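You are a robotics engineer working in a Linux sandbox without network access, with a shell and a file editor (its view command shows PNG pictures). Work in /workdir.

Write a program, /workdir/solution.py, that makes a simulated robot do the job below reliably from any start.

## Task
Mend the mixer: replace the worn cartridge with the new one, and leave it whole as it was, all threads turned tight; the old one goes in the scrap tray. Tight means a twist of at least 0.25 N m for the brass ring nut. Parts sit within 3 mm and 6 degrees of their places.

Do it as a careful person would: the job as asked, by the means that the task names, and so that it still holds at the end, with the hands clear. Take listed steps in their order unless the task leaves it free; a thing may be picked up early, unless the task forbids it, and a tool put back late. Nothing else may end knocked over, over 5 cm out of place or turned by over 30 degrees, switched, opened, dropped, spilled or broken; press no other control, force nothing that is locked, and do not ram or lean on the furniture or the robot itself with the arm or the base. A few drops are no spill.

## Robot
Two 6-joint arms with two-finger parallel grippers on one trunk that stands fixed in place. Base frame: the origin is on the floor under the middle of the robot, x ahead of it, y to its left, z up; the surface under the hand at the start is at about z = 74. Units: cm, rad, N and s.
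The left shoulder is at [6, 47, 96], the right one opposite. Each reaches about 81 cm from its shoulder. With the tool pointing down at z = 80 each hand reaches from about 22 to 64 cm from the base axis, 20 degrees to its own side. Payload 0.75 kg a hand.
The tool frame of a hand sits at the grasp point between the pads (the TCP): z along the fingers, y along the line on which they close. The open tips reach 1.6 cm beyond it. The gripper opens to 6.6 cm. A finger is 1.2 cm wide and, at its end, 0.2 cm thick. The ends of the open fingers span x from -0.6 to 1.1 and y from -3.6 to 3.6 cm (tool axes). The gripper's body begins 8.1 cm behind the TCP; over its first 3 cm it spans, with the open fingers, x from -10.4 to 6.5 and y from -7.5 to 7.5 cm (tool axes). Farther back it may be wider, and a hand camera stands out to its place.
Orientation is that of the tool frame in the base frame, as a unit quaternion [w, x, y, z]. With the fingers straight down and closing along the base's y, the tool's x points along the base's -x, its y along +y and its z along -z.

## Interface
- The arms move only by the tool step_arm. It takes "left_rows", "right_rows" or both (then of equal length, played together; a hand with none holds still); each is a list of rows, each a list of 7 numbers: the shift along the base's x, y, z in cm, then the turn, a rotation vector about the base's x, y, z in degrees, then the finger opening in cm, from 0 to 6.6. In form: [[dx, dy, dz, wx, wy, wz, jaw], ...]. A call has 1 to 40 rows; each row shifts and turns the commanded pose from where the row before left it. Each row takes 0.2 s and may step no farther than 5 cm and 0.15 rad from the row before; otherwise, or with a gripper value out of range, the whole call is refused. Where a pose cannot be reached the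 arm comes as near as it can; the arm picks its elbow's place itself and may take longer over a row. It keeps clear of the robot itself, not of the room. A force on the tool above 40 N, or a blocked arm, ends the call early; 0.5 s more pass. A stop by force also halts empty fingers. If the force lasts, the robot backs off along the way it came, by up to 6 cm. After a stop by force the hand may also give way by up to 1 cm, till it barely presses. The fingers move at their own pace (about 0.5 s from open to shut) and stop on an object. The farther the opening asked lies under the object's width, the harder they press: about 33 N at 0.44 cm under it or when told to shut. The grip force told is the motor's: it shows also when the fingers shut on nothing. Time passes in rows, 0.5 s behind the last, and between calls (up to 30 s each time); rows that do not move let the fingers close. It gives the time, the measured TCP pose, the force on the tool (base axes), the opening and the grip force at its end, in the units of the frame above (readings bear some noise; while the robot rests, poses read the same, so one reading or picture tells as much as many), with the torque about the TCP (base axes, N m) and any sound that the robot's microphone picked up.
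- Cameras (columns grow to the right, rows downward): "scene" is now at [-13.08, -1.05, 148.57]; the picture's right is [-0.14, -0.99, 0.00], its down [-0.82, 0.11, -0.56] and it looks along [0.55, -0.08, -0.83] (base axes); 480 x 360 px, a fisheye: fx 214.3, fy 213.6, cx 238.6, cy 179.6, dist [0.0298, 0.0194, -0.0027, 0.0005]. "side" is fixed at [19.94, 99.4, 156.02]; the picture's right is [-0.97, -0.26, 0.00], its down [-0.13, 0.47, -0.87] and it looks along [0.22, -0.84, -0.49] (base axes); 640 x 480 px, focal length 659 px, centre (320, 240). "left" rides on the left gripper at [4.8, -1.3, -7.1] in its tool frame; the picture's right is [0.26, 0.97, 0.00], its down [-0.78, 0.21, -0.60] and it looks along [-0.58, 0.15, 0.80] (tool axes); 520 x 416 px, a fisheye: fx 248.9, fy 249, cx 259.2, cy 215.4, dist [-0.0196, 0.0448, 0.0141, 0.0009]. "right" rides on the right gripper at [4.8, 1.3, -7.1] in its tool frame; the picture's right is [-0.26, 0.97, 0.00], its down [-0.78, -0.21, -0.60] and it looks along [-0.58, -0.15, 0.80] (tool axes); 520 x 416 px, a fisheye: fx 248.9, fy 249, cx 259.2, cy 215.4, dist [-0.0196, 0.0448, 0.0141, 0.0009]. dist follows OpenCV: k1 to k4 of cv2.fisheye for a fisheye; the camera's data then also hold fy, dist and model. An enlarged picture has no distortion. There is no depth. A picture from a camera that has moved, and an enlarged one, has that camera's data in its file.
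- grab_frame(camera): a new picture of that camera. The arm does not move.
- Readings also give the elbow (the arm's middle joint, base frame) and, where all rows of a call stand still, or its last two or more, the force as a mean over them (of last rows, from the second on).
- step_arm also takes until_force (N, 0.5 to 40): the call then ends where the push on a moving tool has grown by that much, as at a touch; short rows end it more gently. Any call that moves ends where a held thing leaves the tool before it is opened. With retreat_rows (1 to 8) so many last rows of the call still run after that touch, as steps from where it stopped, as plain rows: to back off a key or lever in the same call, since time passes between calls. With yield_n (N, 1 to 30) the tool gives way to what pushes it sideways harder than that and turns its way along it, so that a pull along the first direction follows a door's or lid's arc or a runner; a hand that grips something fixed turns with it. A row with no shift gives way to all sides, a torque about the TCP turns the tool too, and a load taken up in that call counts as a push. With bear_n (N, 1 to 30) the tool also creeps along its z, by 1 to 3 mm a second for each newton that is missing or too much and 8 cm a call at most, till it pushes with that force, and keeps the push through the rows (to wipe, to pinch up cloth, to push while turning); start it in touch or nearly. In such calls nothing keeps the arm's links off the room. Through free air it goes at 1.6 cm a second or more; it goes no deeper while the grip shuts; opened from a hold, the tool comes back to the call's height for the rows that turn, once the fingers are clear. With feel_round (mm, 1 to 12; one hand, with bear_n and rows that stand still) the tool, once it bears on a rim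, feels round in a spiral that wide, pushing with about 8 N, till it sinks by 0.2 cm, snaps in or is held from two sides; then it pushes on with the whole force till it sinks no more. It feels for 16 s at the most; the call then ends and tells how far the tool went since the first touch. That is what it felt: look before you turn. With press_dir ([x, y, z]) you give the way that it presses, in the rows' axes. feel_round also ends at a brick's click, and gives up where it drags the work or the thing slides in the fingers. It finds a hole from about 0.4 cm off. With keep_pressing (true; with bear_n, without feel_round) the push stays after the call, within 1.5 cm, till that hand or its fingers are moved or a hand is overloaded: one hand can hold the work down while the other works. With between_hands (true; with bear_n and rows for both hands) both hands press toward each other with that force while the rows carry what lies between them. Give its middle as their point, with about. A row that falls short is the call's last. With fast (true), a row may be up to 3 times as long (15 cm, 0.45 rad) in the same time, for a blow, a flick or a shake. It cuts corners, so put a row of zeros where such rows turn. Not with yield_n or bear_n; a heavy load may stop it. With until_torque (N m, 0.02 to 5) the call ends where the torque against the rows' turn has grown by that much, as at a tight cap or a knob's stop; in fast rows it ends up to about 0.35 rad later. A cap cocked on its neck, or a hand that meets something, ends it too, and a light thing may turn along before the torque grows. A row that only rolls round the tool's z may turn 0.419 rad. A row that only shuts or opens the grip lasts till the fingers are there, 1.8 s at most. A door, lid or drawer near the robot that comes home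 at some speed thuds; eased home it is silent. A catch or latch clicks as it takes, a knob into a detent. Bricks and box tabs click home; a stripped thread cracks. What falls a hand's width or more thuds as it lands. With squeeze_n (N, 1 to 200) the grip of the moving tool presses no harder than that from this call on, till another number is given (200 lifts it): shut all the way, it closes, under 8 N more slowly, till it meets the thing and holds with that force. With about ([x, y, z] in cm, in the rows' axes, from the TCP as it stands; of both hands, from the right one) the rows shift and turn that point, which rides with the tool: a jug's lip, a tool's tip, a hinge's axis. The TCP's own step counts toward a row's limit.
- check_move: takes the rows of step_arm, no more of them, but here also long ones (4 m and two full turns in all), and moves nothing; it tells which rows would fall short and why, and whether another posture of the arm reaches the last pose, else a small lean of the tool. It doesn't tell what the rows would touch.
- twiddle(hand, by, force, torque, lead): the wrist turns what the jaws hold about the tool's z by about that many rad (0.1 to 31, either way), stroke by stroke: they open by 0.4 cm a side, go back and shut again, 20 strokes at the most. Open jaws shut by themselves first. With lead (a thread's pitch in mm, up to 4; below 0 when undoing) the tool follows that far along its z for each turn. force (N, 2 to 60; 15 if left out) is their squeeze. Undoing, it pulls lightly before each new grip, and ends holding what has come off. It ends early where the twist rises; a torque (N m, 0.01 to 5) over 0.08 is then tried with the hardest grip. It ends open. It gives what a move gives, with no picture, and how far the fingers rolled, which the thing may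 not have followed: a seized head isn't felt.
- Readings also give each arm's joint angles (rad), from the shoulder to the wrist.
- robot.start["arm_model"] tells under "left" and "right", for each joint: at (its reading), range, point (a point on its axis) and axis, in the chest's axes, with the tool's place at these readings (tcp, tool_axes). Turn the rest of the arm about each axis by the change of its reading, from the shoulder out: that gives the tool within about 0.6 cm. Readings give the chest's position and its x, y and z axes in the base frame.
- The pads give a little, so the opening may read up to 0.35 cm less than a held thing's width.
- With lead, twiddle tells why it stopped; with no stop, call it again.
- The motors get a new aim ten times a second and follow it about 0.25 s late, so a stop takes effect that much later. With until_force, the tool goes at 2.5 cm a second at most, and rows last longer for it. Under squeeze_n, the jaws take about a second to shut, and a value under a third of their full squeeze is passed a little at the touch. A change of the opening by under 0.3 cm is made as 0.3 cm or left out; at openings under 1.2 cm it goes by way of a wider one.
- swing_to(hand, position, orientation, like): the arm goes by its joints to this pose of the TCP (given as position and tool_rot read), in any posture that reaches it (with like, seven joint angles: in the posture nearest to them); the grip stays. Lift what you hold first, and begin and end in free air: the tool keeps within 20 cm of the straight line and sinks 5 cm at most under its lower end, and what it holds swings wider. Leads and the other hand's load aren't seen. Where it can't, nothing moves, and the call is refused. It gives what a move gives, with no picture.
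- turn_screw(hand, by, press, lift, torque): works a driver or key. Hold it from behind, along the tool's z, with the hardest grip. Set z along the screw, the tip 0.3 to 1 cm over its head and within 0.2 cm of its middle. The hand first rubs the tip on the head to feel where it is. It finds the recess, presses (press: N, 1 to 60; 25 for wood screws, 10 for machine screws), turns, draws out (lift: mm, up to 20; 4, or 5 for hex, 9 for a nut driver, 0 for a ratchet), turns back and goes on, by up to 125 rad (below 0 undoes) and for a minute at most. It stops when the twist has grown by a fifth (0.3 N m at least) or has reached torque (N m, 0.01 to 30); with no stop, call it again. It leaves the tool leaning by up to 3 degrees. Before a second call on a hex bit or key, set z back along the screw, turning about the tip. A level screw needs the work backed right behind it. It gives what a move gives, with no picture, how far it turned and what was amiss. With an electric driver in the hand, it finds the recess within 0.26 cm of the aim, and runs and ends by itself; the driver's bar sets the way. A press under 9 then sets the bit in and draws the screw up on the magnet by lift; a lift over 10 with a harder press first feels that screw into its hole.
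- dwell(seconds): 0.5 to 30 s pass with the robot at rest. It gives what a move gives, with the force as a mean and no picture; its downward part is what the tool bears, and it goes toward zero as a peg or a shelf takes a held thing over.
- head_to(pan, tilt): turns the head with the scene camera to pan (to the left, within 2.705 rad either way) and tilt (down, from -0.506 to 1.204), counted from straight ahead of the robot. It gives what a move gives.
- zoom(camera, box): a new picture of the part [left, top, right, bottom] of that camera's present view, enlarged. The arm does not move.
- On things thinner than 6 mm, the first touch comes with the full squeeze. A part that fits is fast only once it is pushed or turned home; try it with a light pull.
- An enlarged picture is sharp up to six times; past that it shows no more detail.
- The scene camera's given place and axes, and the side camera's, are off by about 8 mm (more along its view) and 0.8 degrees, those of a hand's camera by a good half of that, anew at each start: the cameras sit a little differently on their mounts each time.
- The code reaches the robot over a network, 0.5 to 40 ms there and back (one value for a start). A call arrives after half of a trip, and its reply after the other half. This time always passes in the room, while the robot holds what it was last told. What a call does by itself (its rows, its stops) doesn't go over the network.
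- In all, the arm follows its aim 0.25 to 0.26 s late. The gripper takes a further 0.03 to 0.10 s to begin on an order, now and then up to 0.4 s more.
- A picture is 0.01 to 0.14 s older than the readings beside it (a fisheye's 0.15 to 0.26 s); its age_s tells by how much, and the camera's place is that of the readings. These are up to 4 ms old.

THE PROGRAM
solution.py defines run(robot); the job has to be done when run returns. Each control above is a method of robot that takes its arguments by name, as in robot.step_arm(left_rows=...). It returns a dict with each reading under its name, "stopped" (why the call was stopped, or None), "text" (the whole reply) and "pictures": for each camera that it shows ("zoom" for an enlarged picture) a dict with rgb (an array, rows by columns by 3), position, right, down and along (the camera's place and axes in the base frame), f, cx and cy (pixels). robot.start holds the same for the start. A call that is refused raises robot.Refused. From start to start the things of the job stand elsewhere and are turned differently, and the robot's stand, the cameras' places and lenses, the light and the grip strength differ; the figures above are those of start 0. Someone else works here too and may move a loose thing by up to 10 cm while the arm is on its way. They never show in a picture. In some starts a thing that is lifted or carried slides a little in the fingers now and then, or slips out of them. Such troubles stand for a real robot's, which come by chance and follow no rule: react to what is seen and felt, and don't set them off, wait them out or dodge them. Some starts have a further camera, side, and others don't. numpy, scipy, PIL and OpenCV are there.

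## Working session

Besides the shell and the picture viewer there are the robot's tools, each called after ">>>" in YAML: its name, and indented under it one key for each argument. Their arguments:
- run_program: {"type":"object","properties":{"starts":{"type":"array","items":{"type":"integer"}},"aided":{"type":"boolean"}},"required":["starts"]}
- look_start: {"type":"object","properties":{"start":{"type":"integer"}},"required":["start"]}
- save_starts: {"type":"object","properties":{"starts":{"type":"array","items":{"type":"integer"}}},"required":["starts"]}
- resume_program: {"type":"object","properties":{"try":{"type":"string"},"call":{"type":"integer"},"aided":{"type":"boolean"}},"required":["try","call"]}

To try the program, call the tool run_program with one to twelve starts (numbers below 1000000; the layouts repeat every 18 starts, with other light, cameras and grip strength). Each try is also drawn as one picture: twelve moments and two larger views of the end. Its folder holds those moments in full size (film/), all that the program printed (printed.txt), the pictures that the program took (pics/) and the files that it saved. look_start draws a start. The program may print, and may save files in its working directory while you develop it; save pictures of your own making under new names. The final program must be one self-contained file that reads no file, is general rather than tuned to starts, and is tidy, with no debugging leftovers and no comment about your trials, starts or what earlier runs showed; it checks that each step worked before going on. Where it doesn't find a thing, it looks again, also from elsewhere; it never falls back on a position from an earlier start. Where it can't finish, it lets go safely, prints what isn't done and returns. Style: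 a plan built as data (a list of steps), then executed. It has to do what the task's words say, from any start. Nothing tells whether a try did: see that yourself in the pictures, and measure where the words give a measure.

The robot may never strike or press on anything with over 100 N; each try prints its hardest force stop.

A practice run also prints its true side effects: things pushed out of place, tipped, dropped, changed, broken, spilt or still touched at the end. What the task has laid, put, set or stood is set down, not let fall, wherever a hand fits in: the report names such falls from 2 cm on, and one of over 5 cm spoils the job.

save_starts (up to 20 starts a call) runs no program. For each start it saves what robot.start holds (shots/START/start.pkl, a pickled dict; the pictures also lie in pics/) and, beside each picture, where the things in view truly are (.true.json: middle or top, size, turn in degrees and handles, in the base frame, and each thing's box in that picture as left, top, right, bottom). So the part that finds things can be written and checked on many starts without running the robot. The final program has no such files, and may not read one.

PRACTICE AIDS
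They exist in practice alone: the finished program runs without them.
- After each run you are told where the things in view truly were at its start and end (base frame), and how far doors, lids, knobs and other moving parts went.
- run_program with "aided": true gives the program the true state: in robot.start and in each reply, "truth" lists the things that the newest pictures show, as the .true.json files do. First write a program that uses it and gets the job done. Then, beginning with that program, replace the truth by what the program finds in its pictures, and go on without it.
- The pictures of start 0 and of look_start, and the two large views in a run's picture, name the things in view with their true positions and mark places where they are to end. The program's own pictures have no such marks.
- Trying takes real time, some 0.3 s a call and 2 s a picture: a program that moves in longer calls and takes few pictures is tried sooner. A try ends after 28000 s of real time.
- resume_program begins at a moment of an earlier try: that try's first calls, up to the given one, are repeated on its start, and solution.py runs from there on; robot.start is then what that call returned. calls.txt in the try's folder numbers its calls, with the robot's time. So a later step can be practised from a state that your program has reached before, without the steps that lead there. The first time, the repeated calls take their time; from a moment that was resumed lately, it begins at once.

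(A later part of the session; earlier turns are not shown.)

View /workdir/runs/002_start0/z_card.png

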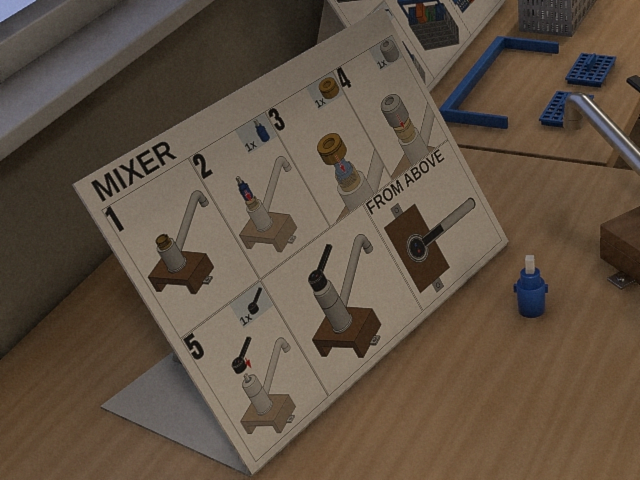

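View /workdir/runs/002_start0/z_card_l.png

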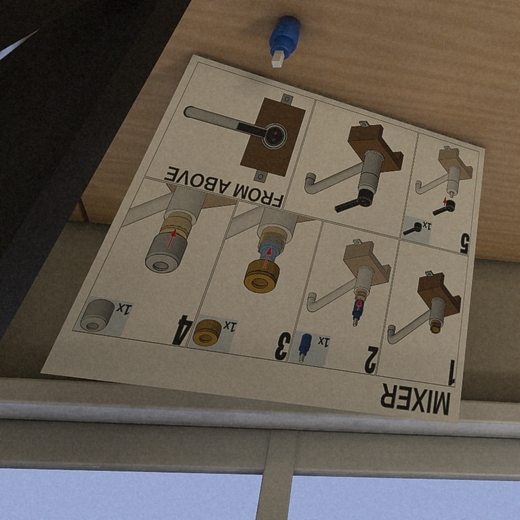

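View /workdir/runs/002_start0/z_mixer.png

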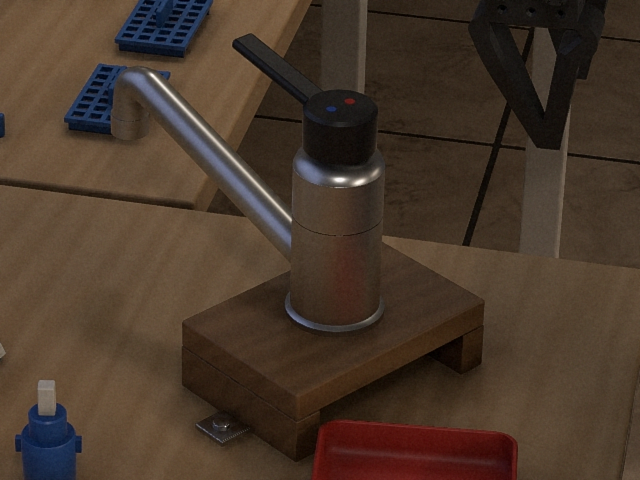

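View /workdir/runs/002_start0/z_cart.png

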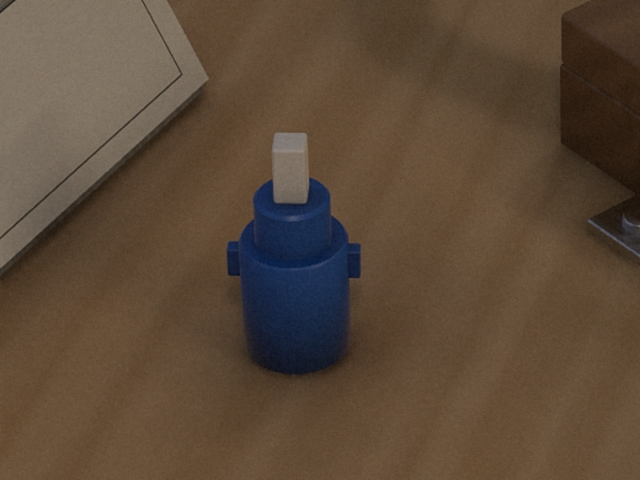

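View /workdir/runs/002_start0/z_mixer_r.png

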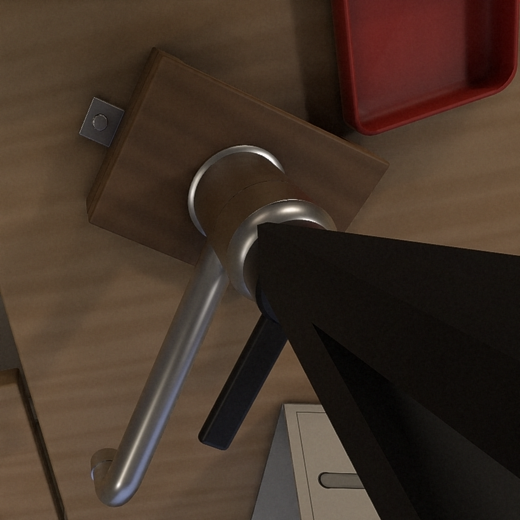

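View /workdir/runs/002_start0/film.png

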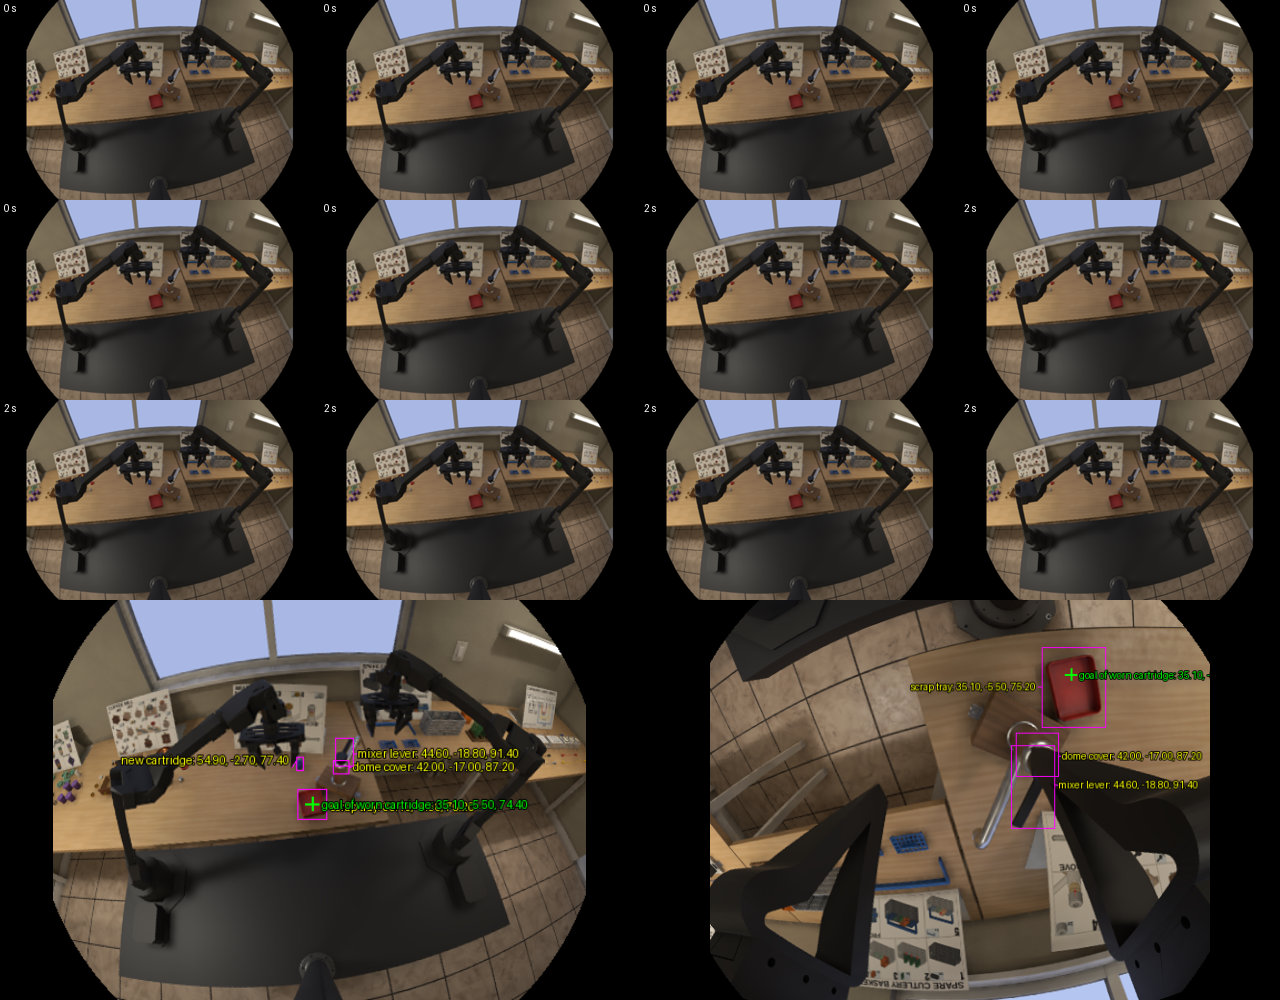

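```bash
cd /workdir; cat > solution.py <<'EOF'
def run(robot):
    import numpy as np
    from PIL import Image
    def z(cam, box, name):
        r = robot.zoom(camera=cam, box=box)
        p = r['pictures']['zoom']
        Image.fromarray(p['rgb'][::-1,::-1]).save(name+'.png')
    r = robot.step_arm(left_rows=[[3,1,-1,0,-3,0,6.6]]*6)
    print(r['text'])
    print([k for k in r])
    r = robot.grab_frame(camera='left')
    print(r['text'])
    print([k for k in r])
    Image.fromarray(r['pictures']['left']['rgb']).save('l.png')
    for i,x in enumerate(range(70,340,75)):
        for j,y in enumerate(range(110,330,75)):
            z('left',[x,y,x+100,y+100],f'z_{i}_{j}')
EOF
```

```text
(no output)
```

>>> run_program:
  starts: [0]
  aided: true

```text
start 0: the program ran to its end; ended at 5 s after 14 calls; force stops 0; side effects: none; picture: runs/003_start0/film.png
truly, at the start (base frame, cm): new cartridge middle [54.9, -2.7, 77.4], turned 103.0 degrees; dome cover middle [42.0, -17.0, 87.2], turned -125.0 degrees; mixer lever middle [44.6, -18.8, 91.4], turned -125.0 degrees; scrap tray top [35.1, -5.5, 74.4], turned -173.0 degrees; scrap tray middle [35.1, -5.5, 75.2], turned -173.0 degrees
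truly, at the end (base frame, cm): new cartridge middle [54.9, -2.7, 77.4], turned 103.0 degrees; dome cover middle [42.0, -17.0, 87.2], turned -125.0 degrees; mixer lever middle [44.6, -18.8, 91.4], turned -125.0 degrees; scrap tray top [35.1, -5.5, 74.4], turned -173.0 degrees; scrap tray middle [35.1, -5.5, 75.2], turned -173.0 degrees; tap leaflet middle [75.7, 4.4, 87.3], turned -104.0 degrees
clock: 1.8
left_position: [46.45, 9.45, 100.38]
left_tool_rot: [0.152, 0.001, 0.988, 0.0]
left_ft_force: [1.3, 0.1, 3.9]
left_wrist_torque: [0.04, 0.22, 0.05]
left_finger_gap: 6.61
left_gripper_force: 0.1
left_joint angles: [0.827, 0.56, 0.0, 0.972, -0.225, 1.405, 0.84]
left_elbow: [20.2, 31.51, 118.2]
right_position: [33.36, -25.17, 109.8]
right_tool_rot: [-0.006, -0.002, 1.0, -0.005]
right_ft_force: [-5.0, -3.1, -5.9]
right_wrist_torque: [0.24, -0.23, 0.02]
right_finger_gap: 6.61
right_gripper_force: 0.0
right_joint angles: [0.674, -0.014, 0.0, 1.461, 0.0, 1.71, 0.67]
right_elbow: [10.31, -43.51, 126.09]
left joints allow a turn about the tool's z of: [3.84, -2.094]
chest position: [0.02, -0.01, 95.99]
chest axes: [[1.0, 0.0, 0.0], [0.0, 1.0, 0.0], [0.0, 0.0, 1.0]]
head pan, tilt: [-0.136, 0.977]
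['stopped', 'text', 'clock', 'left_position', 'left_tool_rot', 'left_ft_force', 'left_wrist_torque', 'left_finger_gap', 'left_gripper_force', 'left_joint angles', 'left_elbow', 'right_position', 'right_tool_rot', 'right_ft_force', 'right_wrist_torque', 'right_finger_gap', 'right_gripper_force', 'right_joint angles', 'right_elbow', "left joints allow a turn about the tool's z of", 'chest position', 'chest axes', 'head pan, tilt', 'truth', 'pictures']
taken
['stopped', 'text', 'taken', 'truth', 'pictures']
```

```bash
cd /workdir; ls runs/003_start0 runs/003_start0/pics; cat > mont.py <<'EOF'
import sys
from PIL import Image, ImageDraw
def mont(files, out, cols=3, size=None, labels=True):
    ims=[Image.open(f).convert('RGB') for f in files]
    if size: ims=[im.resize((size,int(im.height*size/im.width)),Image.LANCZOS) for im in ims]
    w=max(i.width for i in ims); h=max(i.height for i in ims)
    rows=(len(ims)+cols-1)//cols
    M=Image.new('RGB',(w*cols,h*rows))
    for k,im in enumerate(ims):
        if labels: ImageDraw.Draw(im).text((3,3),'/'.join(files[k].split('/')[-3:])[-45:],fill=(255,255,0))
        M.paste(im,((k%cols)*w,(k//cols)*h))
    M.save(out)
if __name__=='__main__':
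    mont(sys.argv[4:],sys.argv[1],int(sys.argv[2]),int(sys.argv[3]) or None)
EOF
python3 mont.py /tmp/m.png 4 400 $(for j in 2 1 0; do for i in 3 2 1 0; do echo runs/003_start0/z_${i}_$j.png; done; done)
```

```text
runs/003_start0:
calls.txt
film
film.png
l.png
pics
printed.txt
solution.py
z_0_0.png
z_0_1.png
z_0_2.png
z_1_0.png
z_1_1.png
z_1_2.png
z_2_0.png
z_2_1.png
z_2_2.png
z_3_0.png
z_3_1.png
z_3_2.png

runs/003_start0/pics:
000_left.json
000_left.png
000_right.json
000_right.png
000_scene.json
000_scene.png
000_side.json
000_side.png
002_left.json
002_left.png
003_zoom.json
003_zoom.png
004_zoom.json
004_zoom.png
005_zoom.json
005_zoom.png
006_zoom.json
006_zoom.png
007_zoom.json
007_zoom.png
008_zoom.json
008_zoom.png
009_zoom.json
009_zoom.png
010_zoom.json
010_zoom.png
011_zoom.json
011_zoom.png
012_zoom.json
012_zoom.png
013_zoom.json
013_zoom.png
014_zoom.json
014_zoom.png
```

View /tmp/m.png

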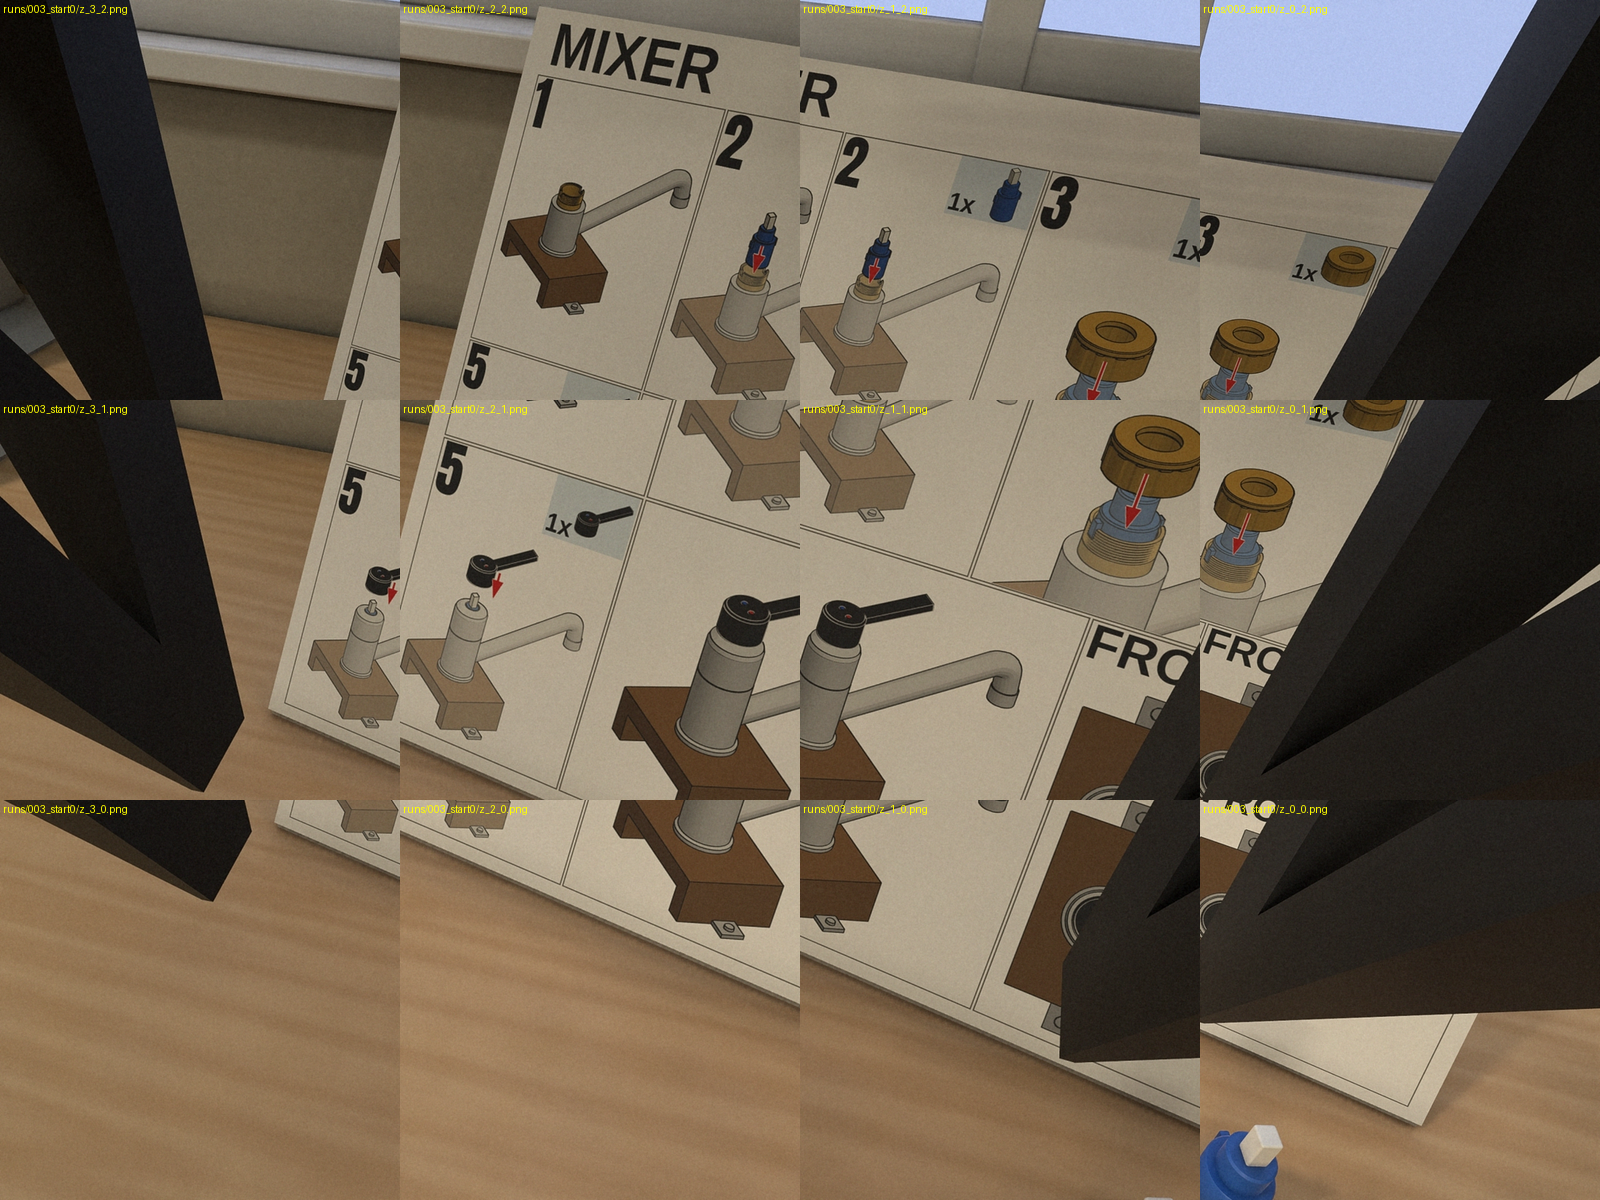

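```bash
cd /workdir; python3 mont.py /tmp/m.png 4 480 $(for i in 1 2 3 4 5 6 7 8 9 10 11 12; do echo shots/$i/pics/000_scene.png; done);  python3 mont.py /tmp/m2.png 4 480 $(for i in 1 2 3 4 5 6 7 9 10 11 14 17; do echo shots/$i/pics/000_side.png; done)
```

```text
(no output)
```

View /tmp/m.png

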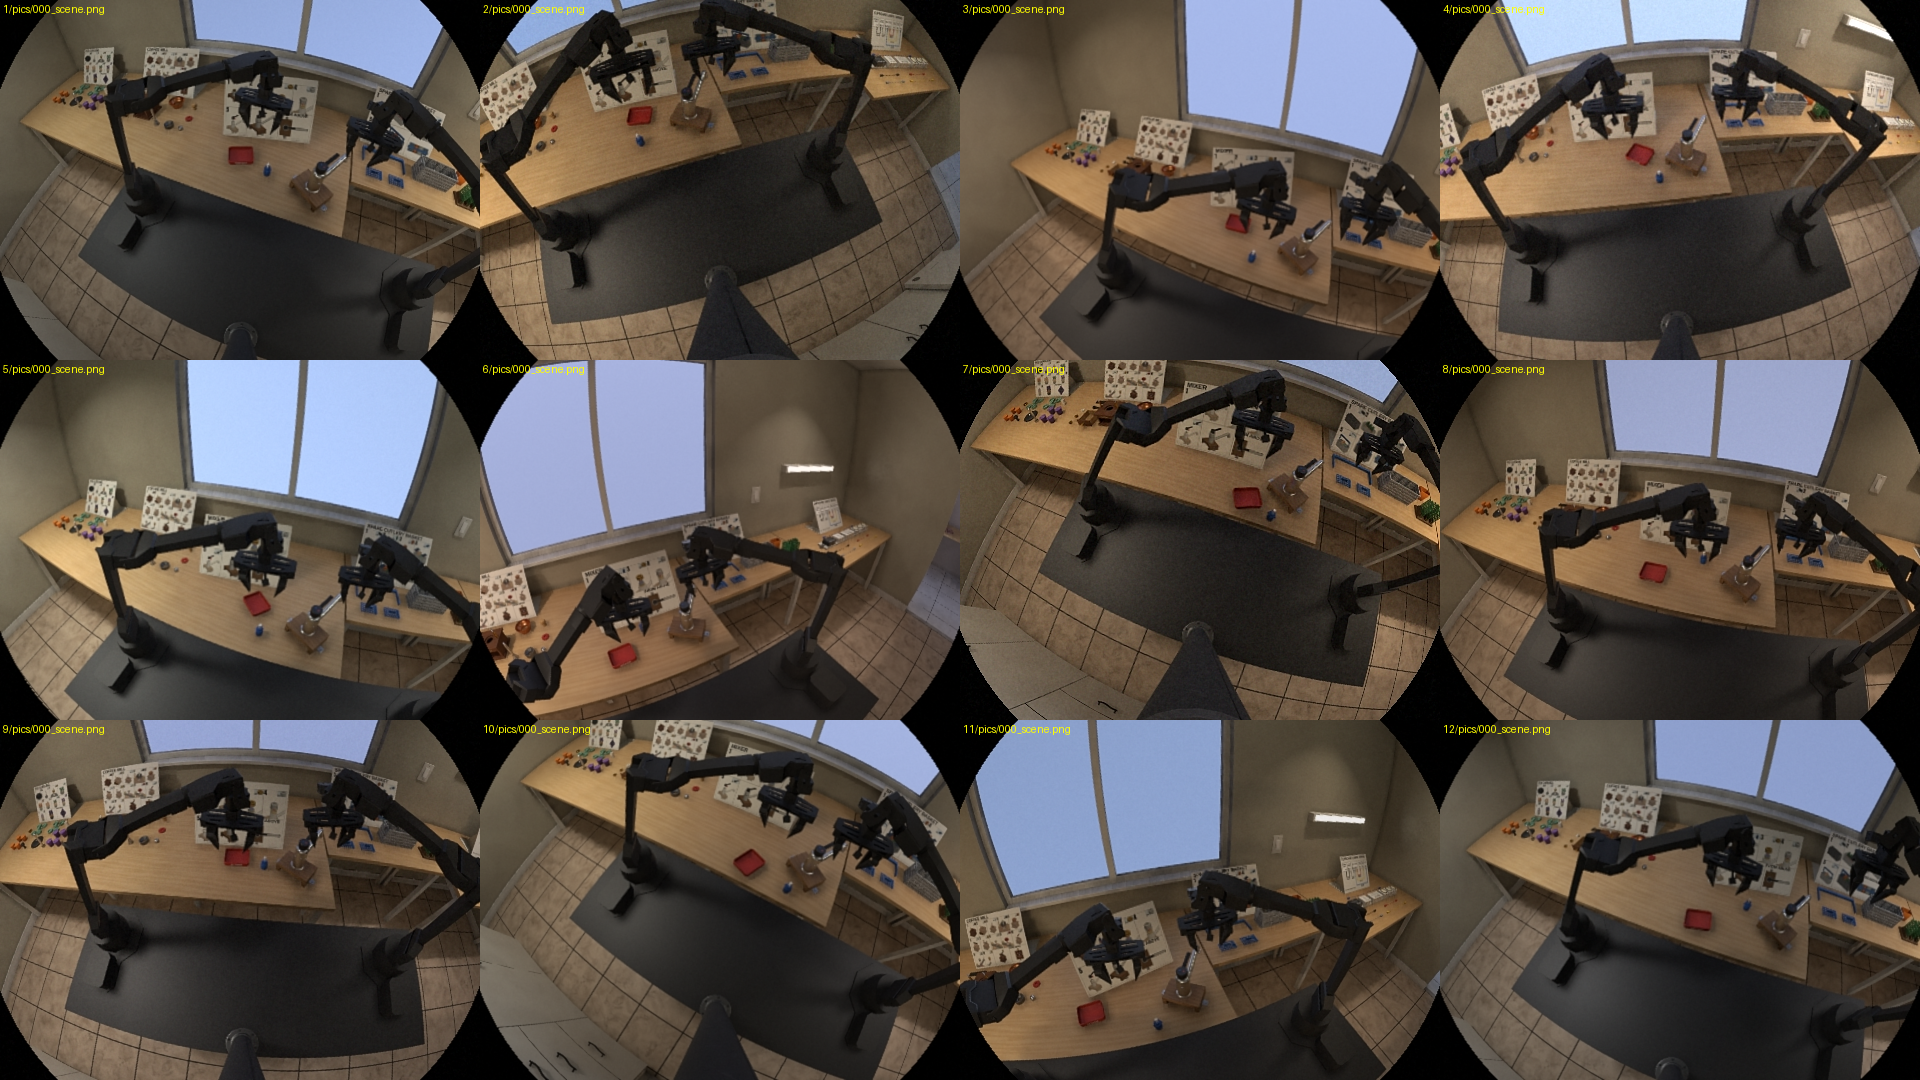

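View /tmp/m2.png

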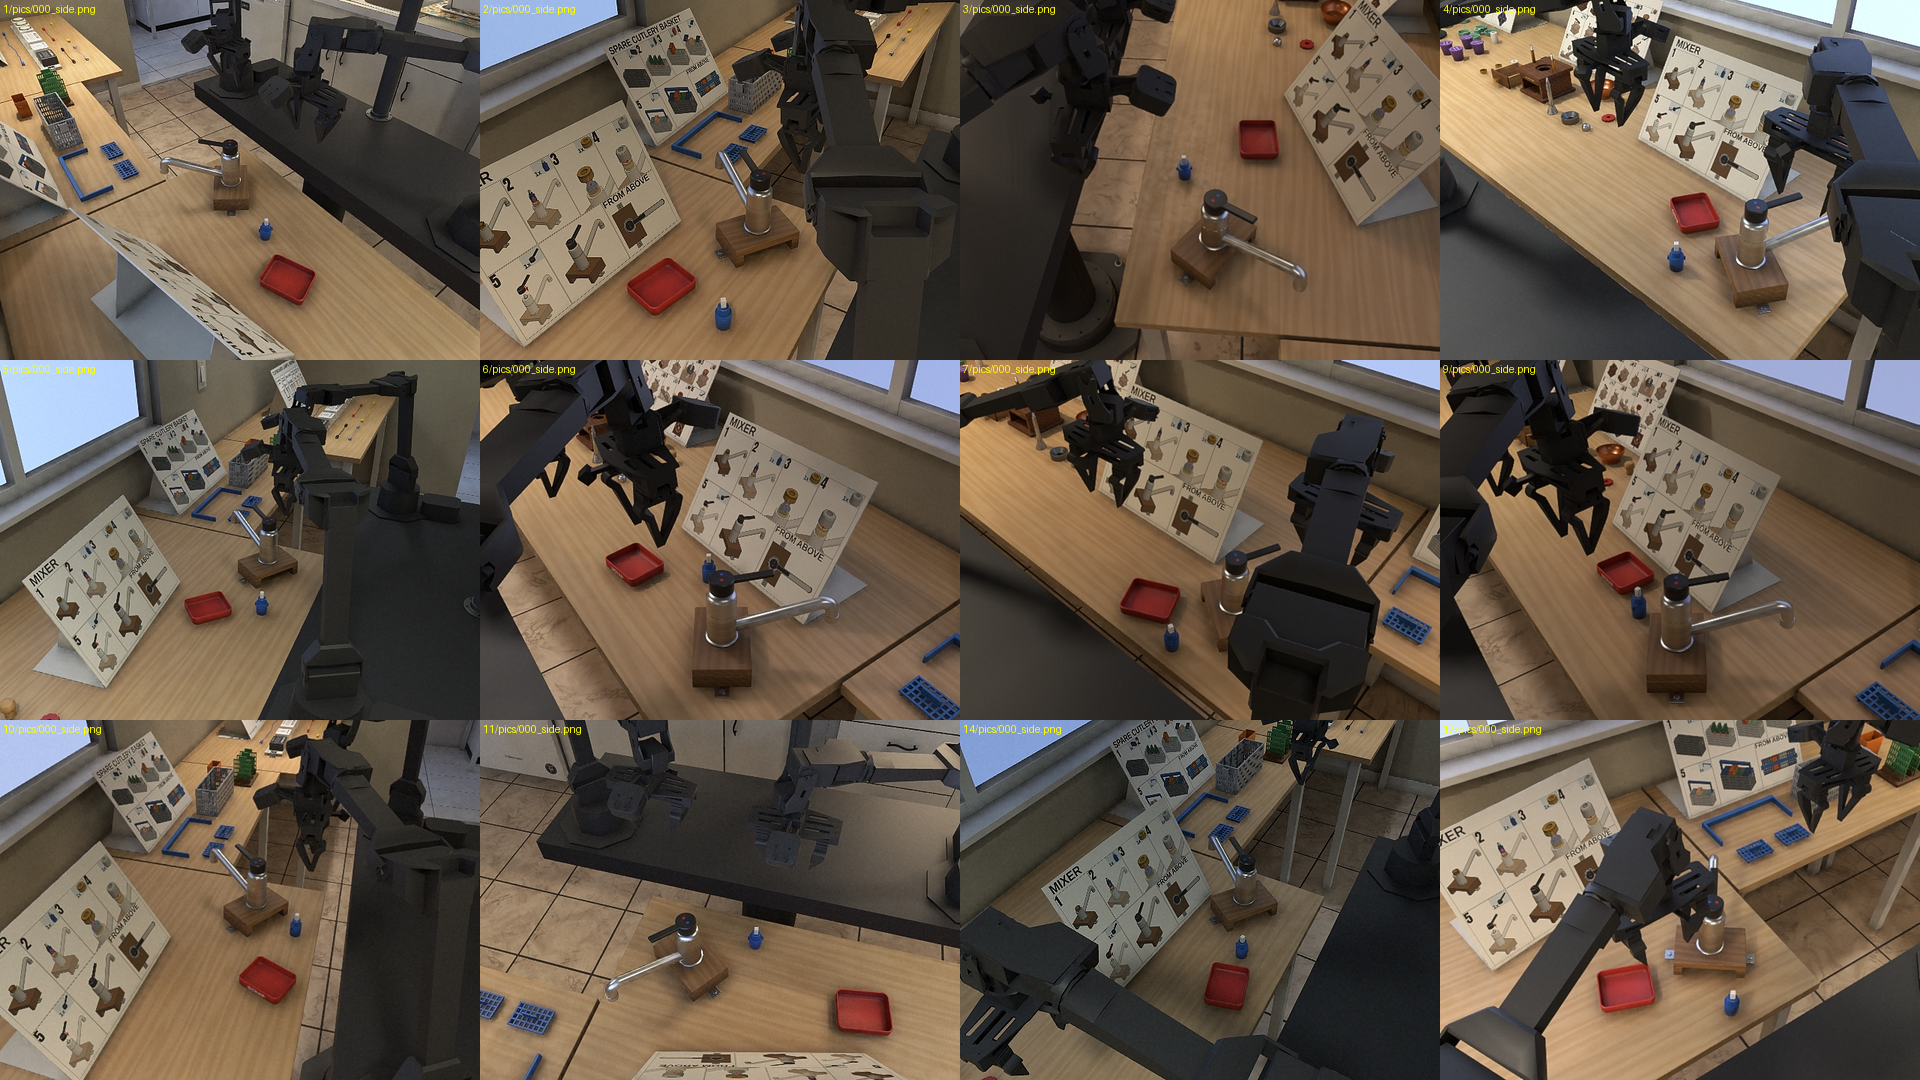

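```bash
mkdir -p /workdir/dev; cd /workdir
cat > dev/lib0.py <<'EOF'
import numpy as np, pickle, json
from scipy.spatial.transform import Rotation as Rot
from PIL import Image
np.set_printoptions(precision=2, suppress=True, linewidth=160)
def qR(q): return Rot.from_quat([q[1],q[2],q[3],q[0]]).as_matrix()
def down(yaw):
    c,s=np.cos(np.radians(yaw)),np.sin(np.radians(yaw))
    return np.array([[-c,-s,0],[-s,c,0],[0,0,-1.0]])
def rv(R): return np.degrees(Rot.from_matrix(R).as_rotvec())
def Rv(v): return Rot.from_rotvec(np.radians(v)).as_matrix()
class Dev:
    def __init__(s,robot):
        s.r=robot; s.last=robot.start; s.jaw={h:min(6.6,s.last[h+'_finger_gap']) if s.last[h+'_gripper_force']<5 else 0 for h in('left','right')}
        s.log=[]; s.truth={}
        s.note(robot.start)
    def note(s,r):
        for t in r.get('truth',[]) or []:
            if 'centre' in t: s.truth[t['name']]=t
    def pose(s,h='right'): return np.array(s.last[h+'_position']),qR(s.last[h+'_tool_rot'])
    def show(s,tag,h='right'):
        r=s.last; p,R=s.pose(h)
        print(f"{tag}: t={r['clock']} p={p} z={R[:,2]*57.3} yaw={np.degrees(np.arctan2(-R[1,0],-R[0,0])):.1f} F={r[h+'_ft_force']} T={r[h+'_wrist_torque']} gap={r[h+'_finger_gap']} gf={r[h+'_gripper_force']} stop={r['stopped']}")
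        std=('clock','left_','right_','chest','head pan','left joints','right joints')
        ex=[l for l in r['text'].split('\n') if not l.startswith(std)]
        if ex: print('    ',' | '.join(ex))
    def step(s,rows,h='right',tag=None,**kw):
        s.last=s.r.step_arm(**{h+'_rows':[list(map(float,x)) for x in rows]},**kw); s.jaw[h]=rows[-1][6]
        if tag: s.show(tag,h)
        return s.last
    def shift(s,d,w=(0,0,0),h='right',jaw=None,v=2.0,tag=None,still=0,**kw):
        d=np.array(d,float); w=np.array(w,float); jaw=s.jaw[h] if jaw is None else jaw
        n=max(1,int(np.ceil(max(np.linalg.norm(d)/v,np.linalg.norm(w)/8))))
        return s.step([[*(d/n),*(w/n),jaw]]*n+[[0]*6+[jaw]]*still,h,tag,**kw)
    def goto(s,p,R,h='right',it=2,tag=None,**kw):
        for i in range(it):
            p0,R0=s.pose(h)
            s.shift(np.array(p)-p0,rv(R@R0.T),h,**kw)
        if tag: s.show(tag,h)
    def grip(s,jaw,h='right',tag=None,**kw):
        return s.step([[0]*6+[jaw]]*3,h,tag,**kw)
    def pic(s,cam,name,box=None):
        r=s.r.zoom(camera=cam,box=box) if box is not None else s.r.grab_frame(camera=cam)
        p=r['pictures']['zoom' if box is not None else cam]; s.note(r)
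        Image.fromarray(p['rgb']).save(name+'.png')
        pickle.dump({'pic':p,'read':{k:v for k,v in s.last.items() if k!='pictures'},'truth':r.get('truth')},open(name+'.pkl','wb'))
        return p
    def look(s,cam,name,pt,half):
        p=s.r.start['pictures'].get(cam) or s.r.grab_frame(camera=cam)['pictures'][cam]
        d=np.array(pt)-p['position']; c=np.array([d@p['right'],d@p['down'],d@p['along']])
        u=p['cx']+p['f']*c[0]/c[2]; v=p['cy']+p['f']*c[1]/c[2]; k=half*p['f']/c[2]
        return s.pic(cam,name,[int(u-k*4/3),int(v-k),int(u+k*4/3),int(v+k)])
    def tr(s,*names):
        for n,t in s.truth.items():
            if not names or any(a in n for a in names): print('      T',n,t['centre'],t['size'],t['yaw'],t['tilt'],t['foot_top_z'])
EOF
cat > dev/e1.py <<'EOF'
def run(robot):
    D=Dev(robot)
    m=np.array(D.truth['dome cover']['centre'])
    D.goto([m[0],m[1],100],down(-35),it=1,tag='above')
    for i in range(2): D.shift([0,0,0],tag='zero')
    D.goto([m[0],m[1],100],down(-35),it=1,tag='above2')
    D.goto([m[0],m[1],100],down(-35),it=1,tag='above3')
    D.pic('right','a0')
    for ax in range(3):
        for sg in (1,-1):
            for i in range(5):
                d=np.zeros(3); d[ax]=0.1*sg
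                D.shift(d,tag=f'small {d}')
    for ax in range(3):
        for sg in (1,-1):
            for i in range(3):
                d=np.zeros(3); d[ax]=1*sg
                D.shift([0,0,0],d,tag=f'rot {d}')
    k=1
    for yaw,back,z in ((-35,0,97),(-35,5,100),(10,3,99),(55,3,99),(100,3,99),(145,3,99),(-80,3,99),(-120,3,99)):
        R=down(yaw)
        D.goto(np.array([m[0],m[1],z])+back*R[:,0],R,tag=f'view{k}')
        D.pic('right',f'a{k}'); D.pic('right',f'z{k}',[130,20,390,280]); k+=1
    D.goto([m[0]-10,m[1]-15,105],down(0))
    for j in (6.6,5.2,4.2,3,1.5,0):
        D.grip(j,tag='jaw'); D.pic('right',f'j{j}')
    D.look('side','s0',[m[0]+3,m[1]-2,84],14)
EOF
cat dev/lib0.py dev/e1.py > solution.py
```

```text
(no output)
```

>>> run_program:
  starts: [9]
  aided: true

```text
start 9: the program ran to its end; ended at 71 s after 101 calls; force stops 0; side effects: none; picture: runs/004_start9/film.png
truly, at the start (base frame, cm): new cartridge middle [47.6, -2.9, 77.4], turned 107.0 degrees; dome cover middle [47.0, -17.0, 87.2], turned -125.0 degrees; mixer lever middle [49.6, -18.8, 91.4], turned -125.0 degrees; scrap tray top [51.5, 9.3, 74.4], turned -88.0 degrees; scrap tray middle [51.5, 9.3, 75.2], turned -88.0 degrees
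truly, at the end (base frame, cm): new cartridge middle [47.6, -2.9, 77.4], turned 107.0 degrees; dome cover middle [47.0, -17.0, 87.2], turned -125.0 degrees; mixer lever middle [49.6, -18.8, 91.4], turned -125.0 degrees; scrap tray top [51.5, 9.3, 74.4], turned -88.0 degrees; scrap tray middle [51.5, 9.3, 75.2], turned -88.0 degrees; tap leaflet middle [69.3, 9.6, 87.3], turned -91.0 degrees; fork grid middle [68.5, -45.5, 75.3], turned 0.0 degrees
4.3 F=[-2.7, -1.4, -5.4] T=[0.28, -0.24, 0.04] gap=6.6 gf=0.1 stop=None
rot [ 0.  0. -1.]: t=40.2 p=[ 47.25 -17.04  99.01] z=[ -1.04  -0.63 -57.29] yaw=-35.2 F=[-2.2, -1.3, -6.0] T=[0.26, -0.27, 0.02] gap=6.6 gf=0.0 stop=None
view1: t=41.9 p=[ 47.   -17.04  96.99] z=[ -0.03  -0.11 -57.3 ] yaw=-35.3 F=[15.4, 11.3, 1.0] T=[-0.07, 0.35, -0.02] gap=6.6 gf=0.1 stop=None
view2: t=44.1 p=[ 42.85 -14.11 100.03] z=[  0.04  -0.25 -57.3 ] yaw=-34.9 F=[6.7, 5.1, -2.2] T=[0.25, -0.3, 0.01] gap=6.6 gf=0.0 stop=None
view3: t=46.9 p=[ 44.01 -17.58  98.99] z=[ -0.26   0.32 -57.3 ] yaw=10.4 F=[15.5, 12.0, 2.4] T=[-0.11, 0.4, -0.06] gap=6.6 gf=0.2 stop=None
view4: t=50.0 p=[ 45.44 -19.53  99.06] z=[ -0.11   0.46 -57.3 ] yaw=55.0 F=[10.8, 7.7, 0.4] T=[-0.06, 0.31, 0.02] gap=6.6 gf=0.0 stop=None
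view5: t=52.8 p=[ 47.4  -19.92  99.13] z=[ -0.45   0.53 -57.3 ] yaw=100.4 F=[-12.3, -7.9, -2.7] T=[0.0, 0.18, -0.04] gap=6.6 gf=0.1 stop=None
view6: t=55.7 p=[ 49.64 -18.84  99.03] z=[ -0.29   0.21 -57.3 ] yaw=144.9 F=[-16.9, -12.1, -6.4] T=[0.31, -0.21, 0.0] gap=6.6 gf=0.1 stop=None
view7: t=59.0 p=[ 47.97 -16.37  99.11] z=[ -0.82   0.37 -57.29] yaw=-149.0 F=[-16.3, -12.2, -6.0] T=[0.27, -0.26, -0.07] gap=6.6 gf=0.1 stop=None
     right hand out of reach, approached as far as the arm can: row 1 (row 1: joint 6 at its end (1 is at the shoulder); short by 0.2 cm and 0.14 rad)
view8: t=60.8 p=[ 47.76 -16.04  99.08] z=[ -0.53   0.21 -57.3 ] yaw=-148.5 F=[-12.0, -9.7, -4.6] T=[0.34, -0.25, 0.01] gap=6.6 gf=0.2 stop=None
     right hand out of reach, approached as far as the arm can: row 1 (row 1: joint 6 at its end (1 is at the shoulder); short by 0.4 cm and 0.122 rad)
jaw: t=63.8 p=[ 47.7  -15.96  99.09] z=[ -0.61   0.06 -57.3 ] yaw=-148.4 F=[-5.4, -3.5, -1.1] T=[0.2, -0.02, -0.01] gap=6.6 gf=0.1 stop=None
jaw: t=65.2 p=[ 47.7  -15.97  98.92] z=[ -0.72   0.03 -57.3 ] yaw=-148.1 F=[3.4, 3.1, 2.2] T=[-0.02, 0.07, 0.0] gap=5.21 gf=0.0 stop=None
jaw: t=66.5 p=[ 47.7  -15.97  98.91] z=[ -0.72   0.03 -57.3 ] yaw=-148.1 F=[4.8, 2.0, 2.4] T=[0.01, 0.12, 0.03] gap=4.2 gf=0.0 stop=None
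jaw: t=67.8 p=[ 47.69 -15.97  98.89] z=[ -0.72   0.03 -57.3 ] yaw=-148.1 F=[4.1, 2.3, 2.9] T=[-0.02, 0.08, 0.04] gap=3.0 gf=0.0 stop=None
jaw: t=69.2 p=[ 47.68 -15.97  98.89] z=[ -0.72   0.03 -57.3 ] yaw=-148.1 F=[-1.2, -1.5, -0.8] T=[0.17, -0.17, -0.02] gap=1.5 gf=0.0 stop=None
jaw: t=70.7 p=[ 47.68 -15.97  98.89] z=[ -0.72   0.03 -57.3 ] yaw=-148.1 F=[-1.3, -1.0, -1.0] T=[0.1, -0.17, 0.0] gap=0.0 gf=23.1 stop=None
```

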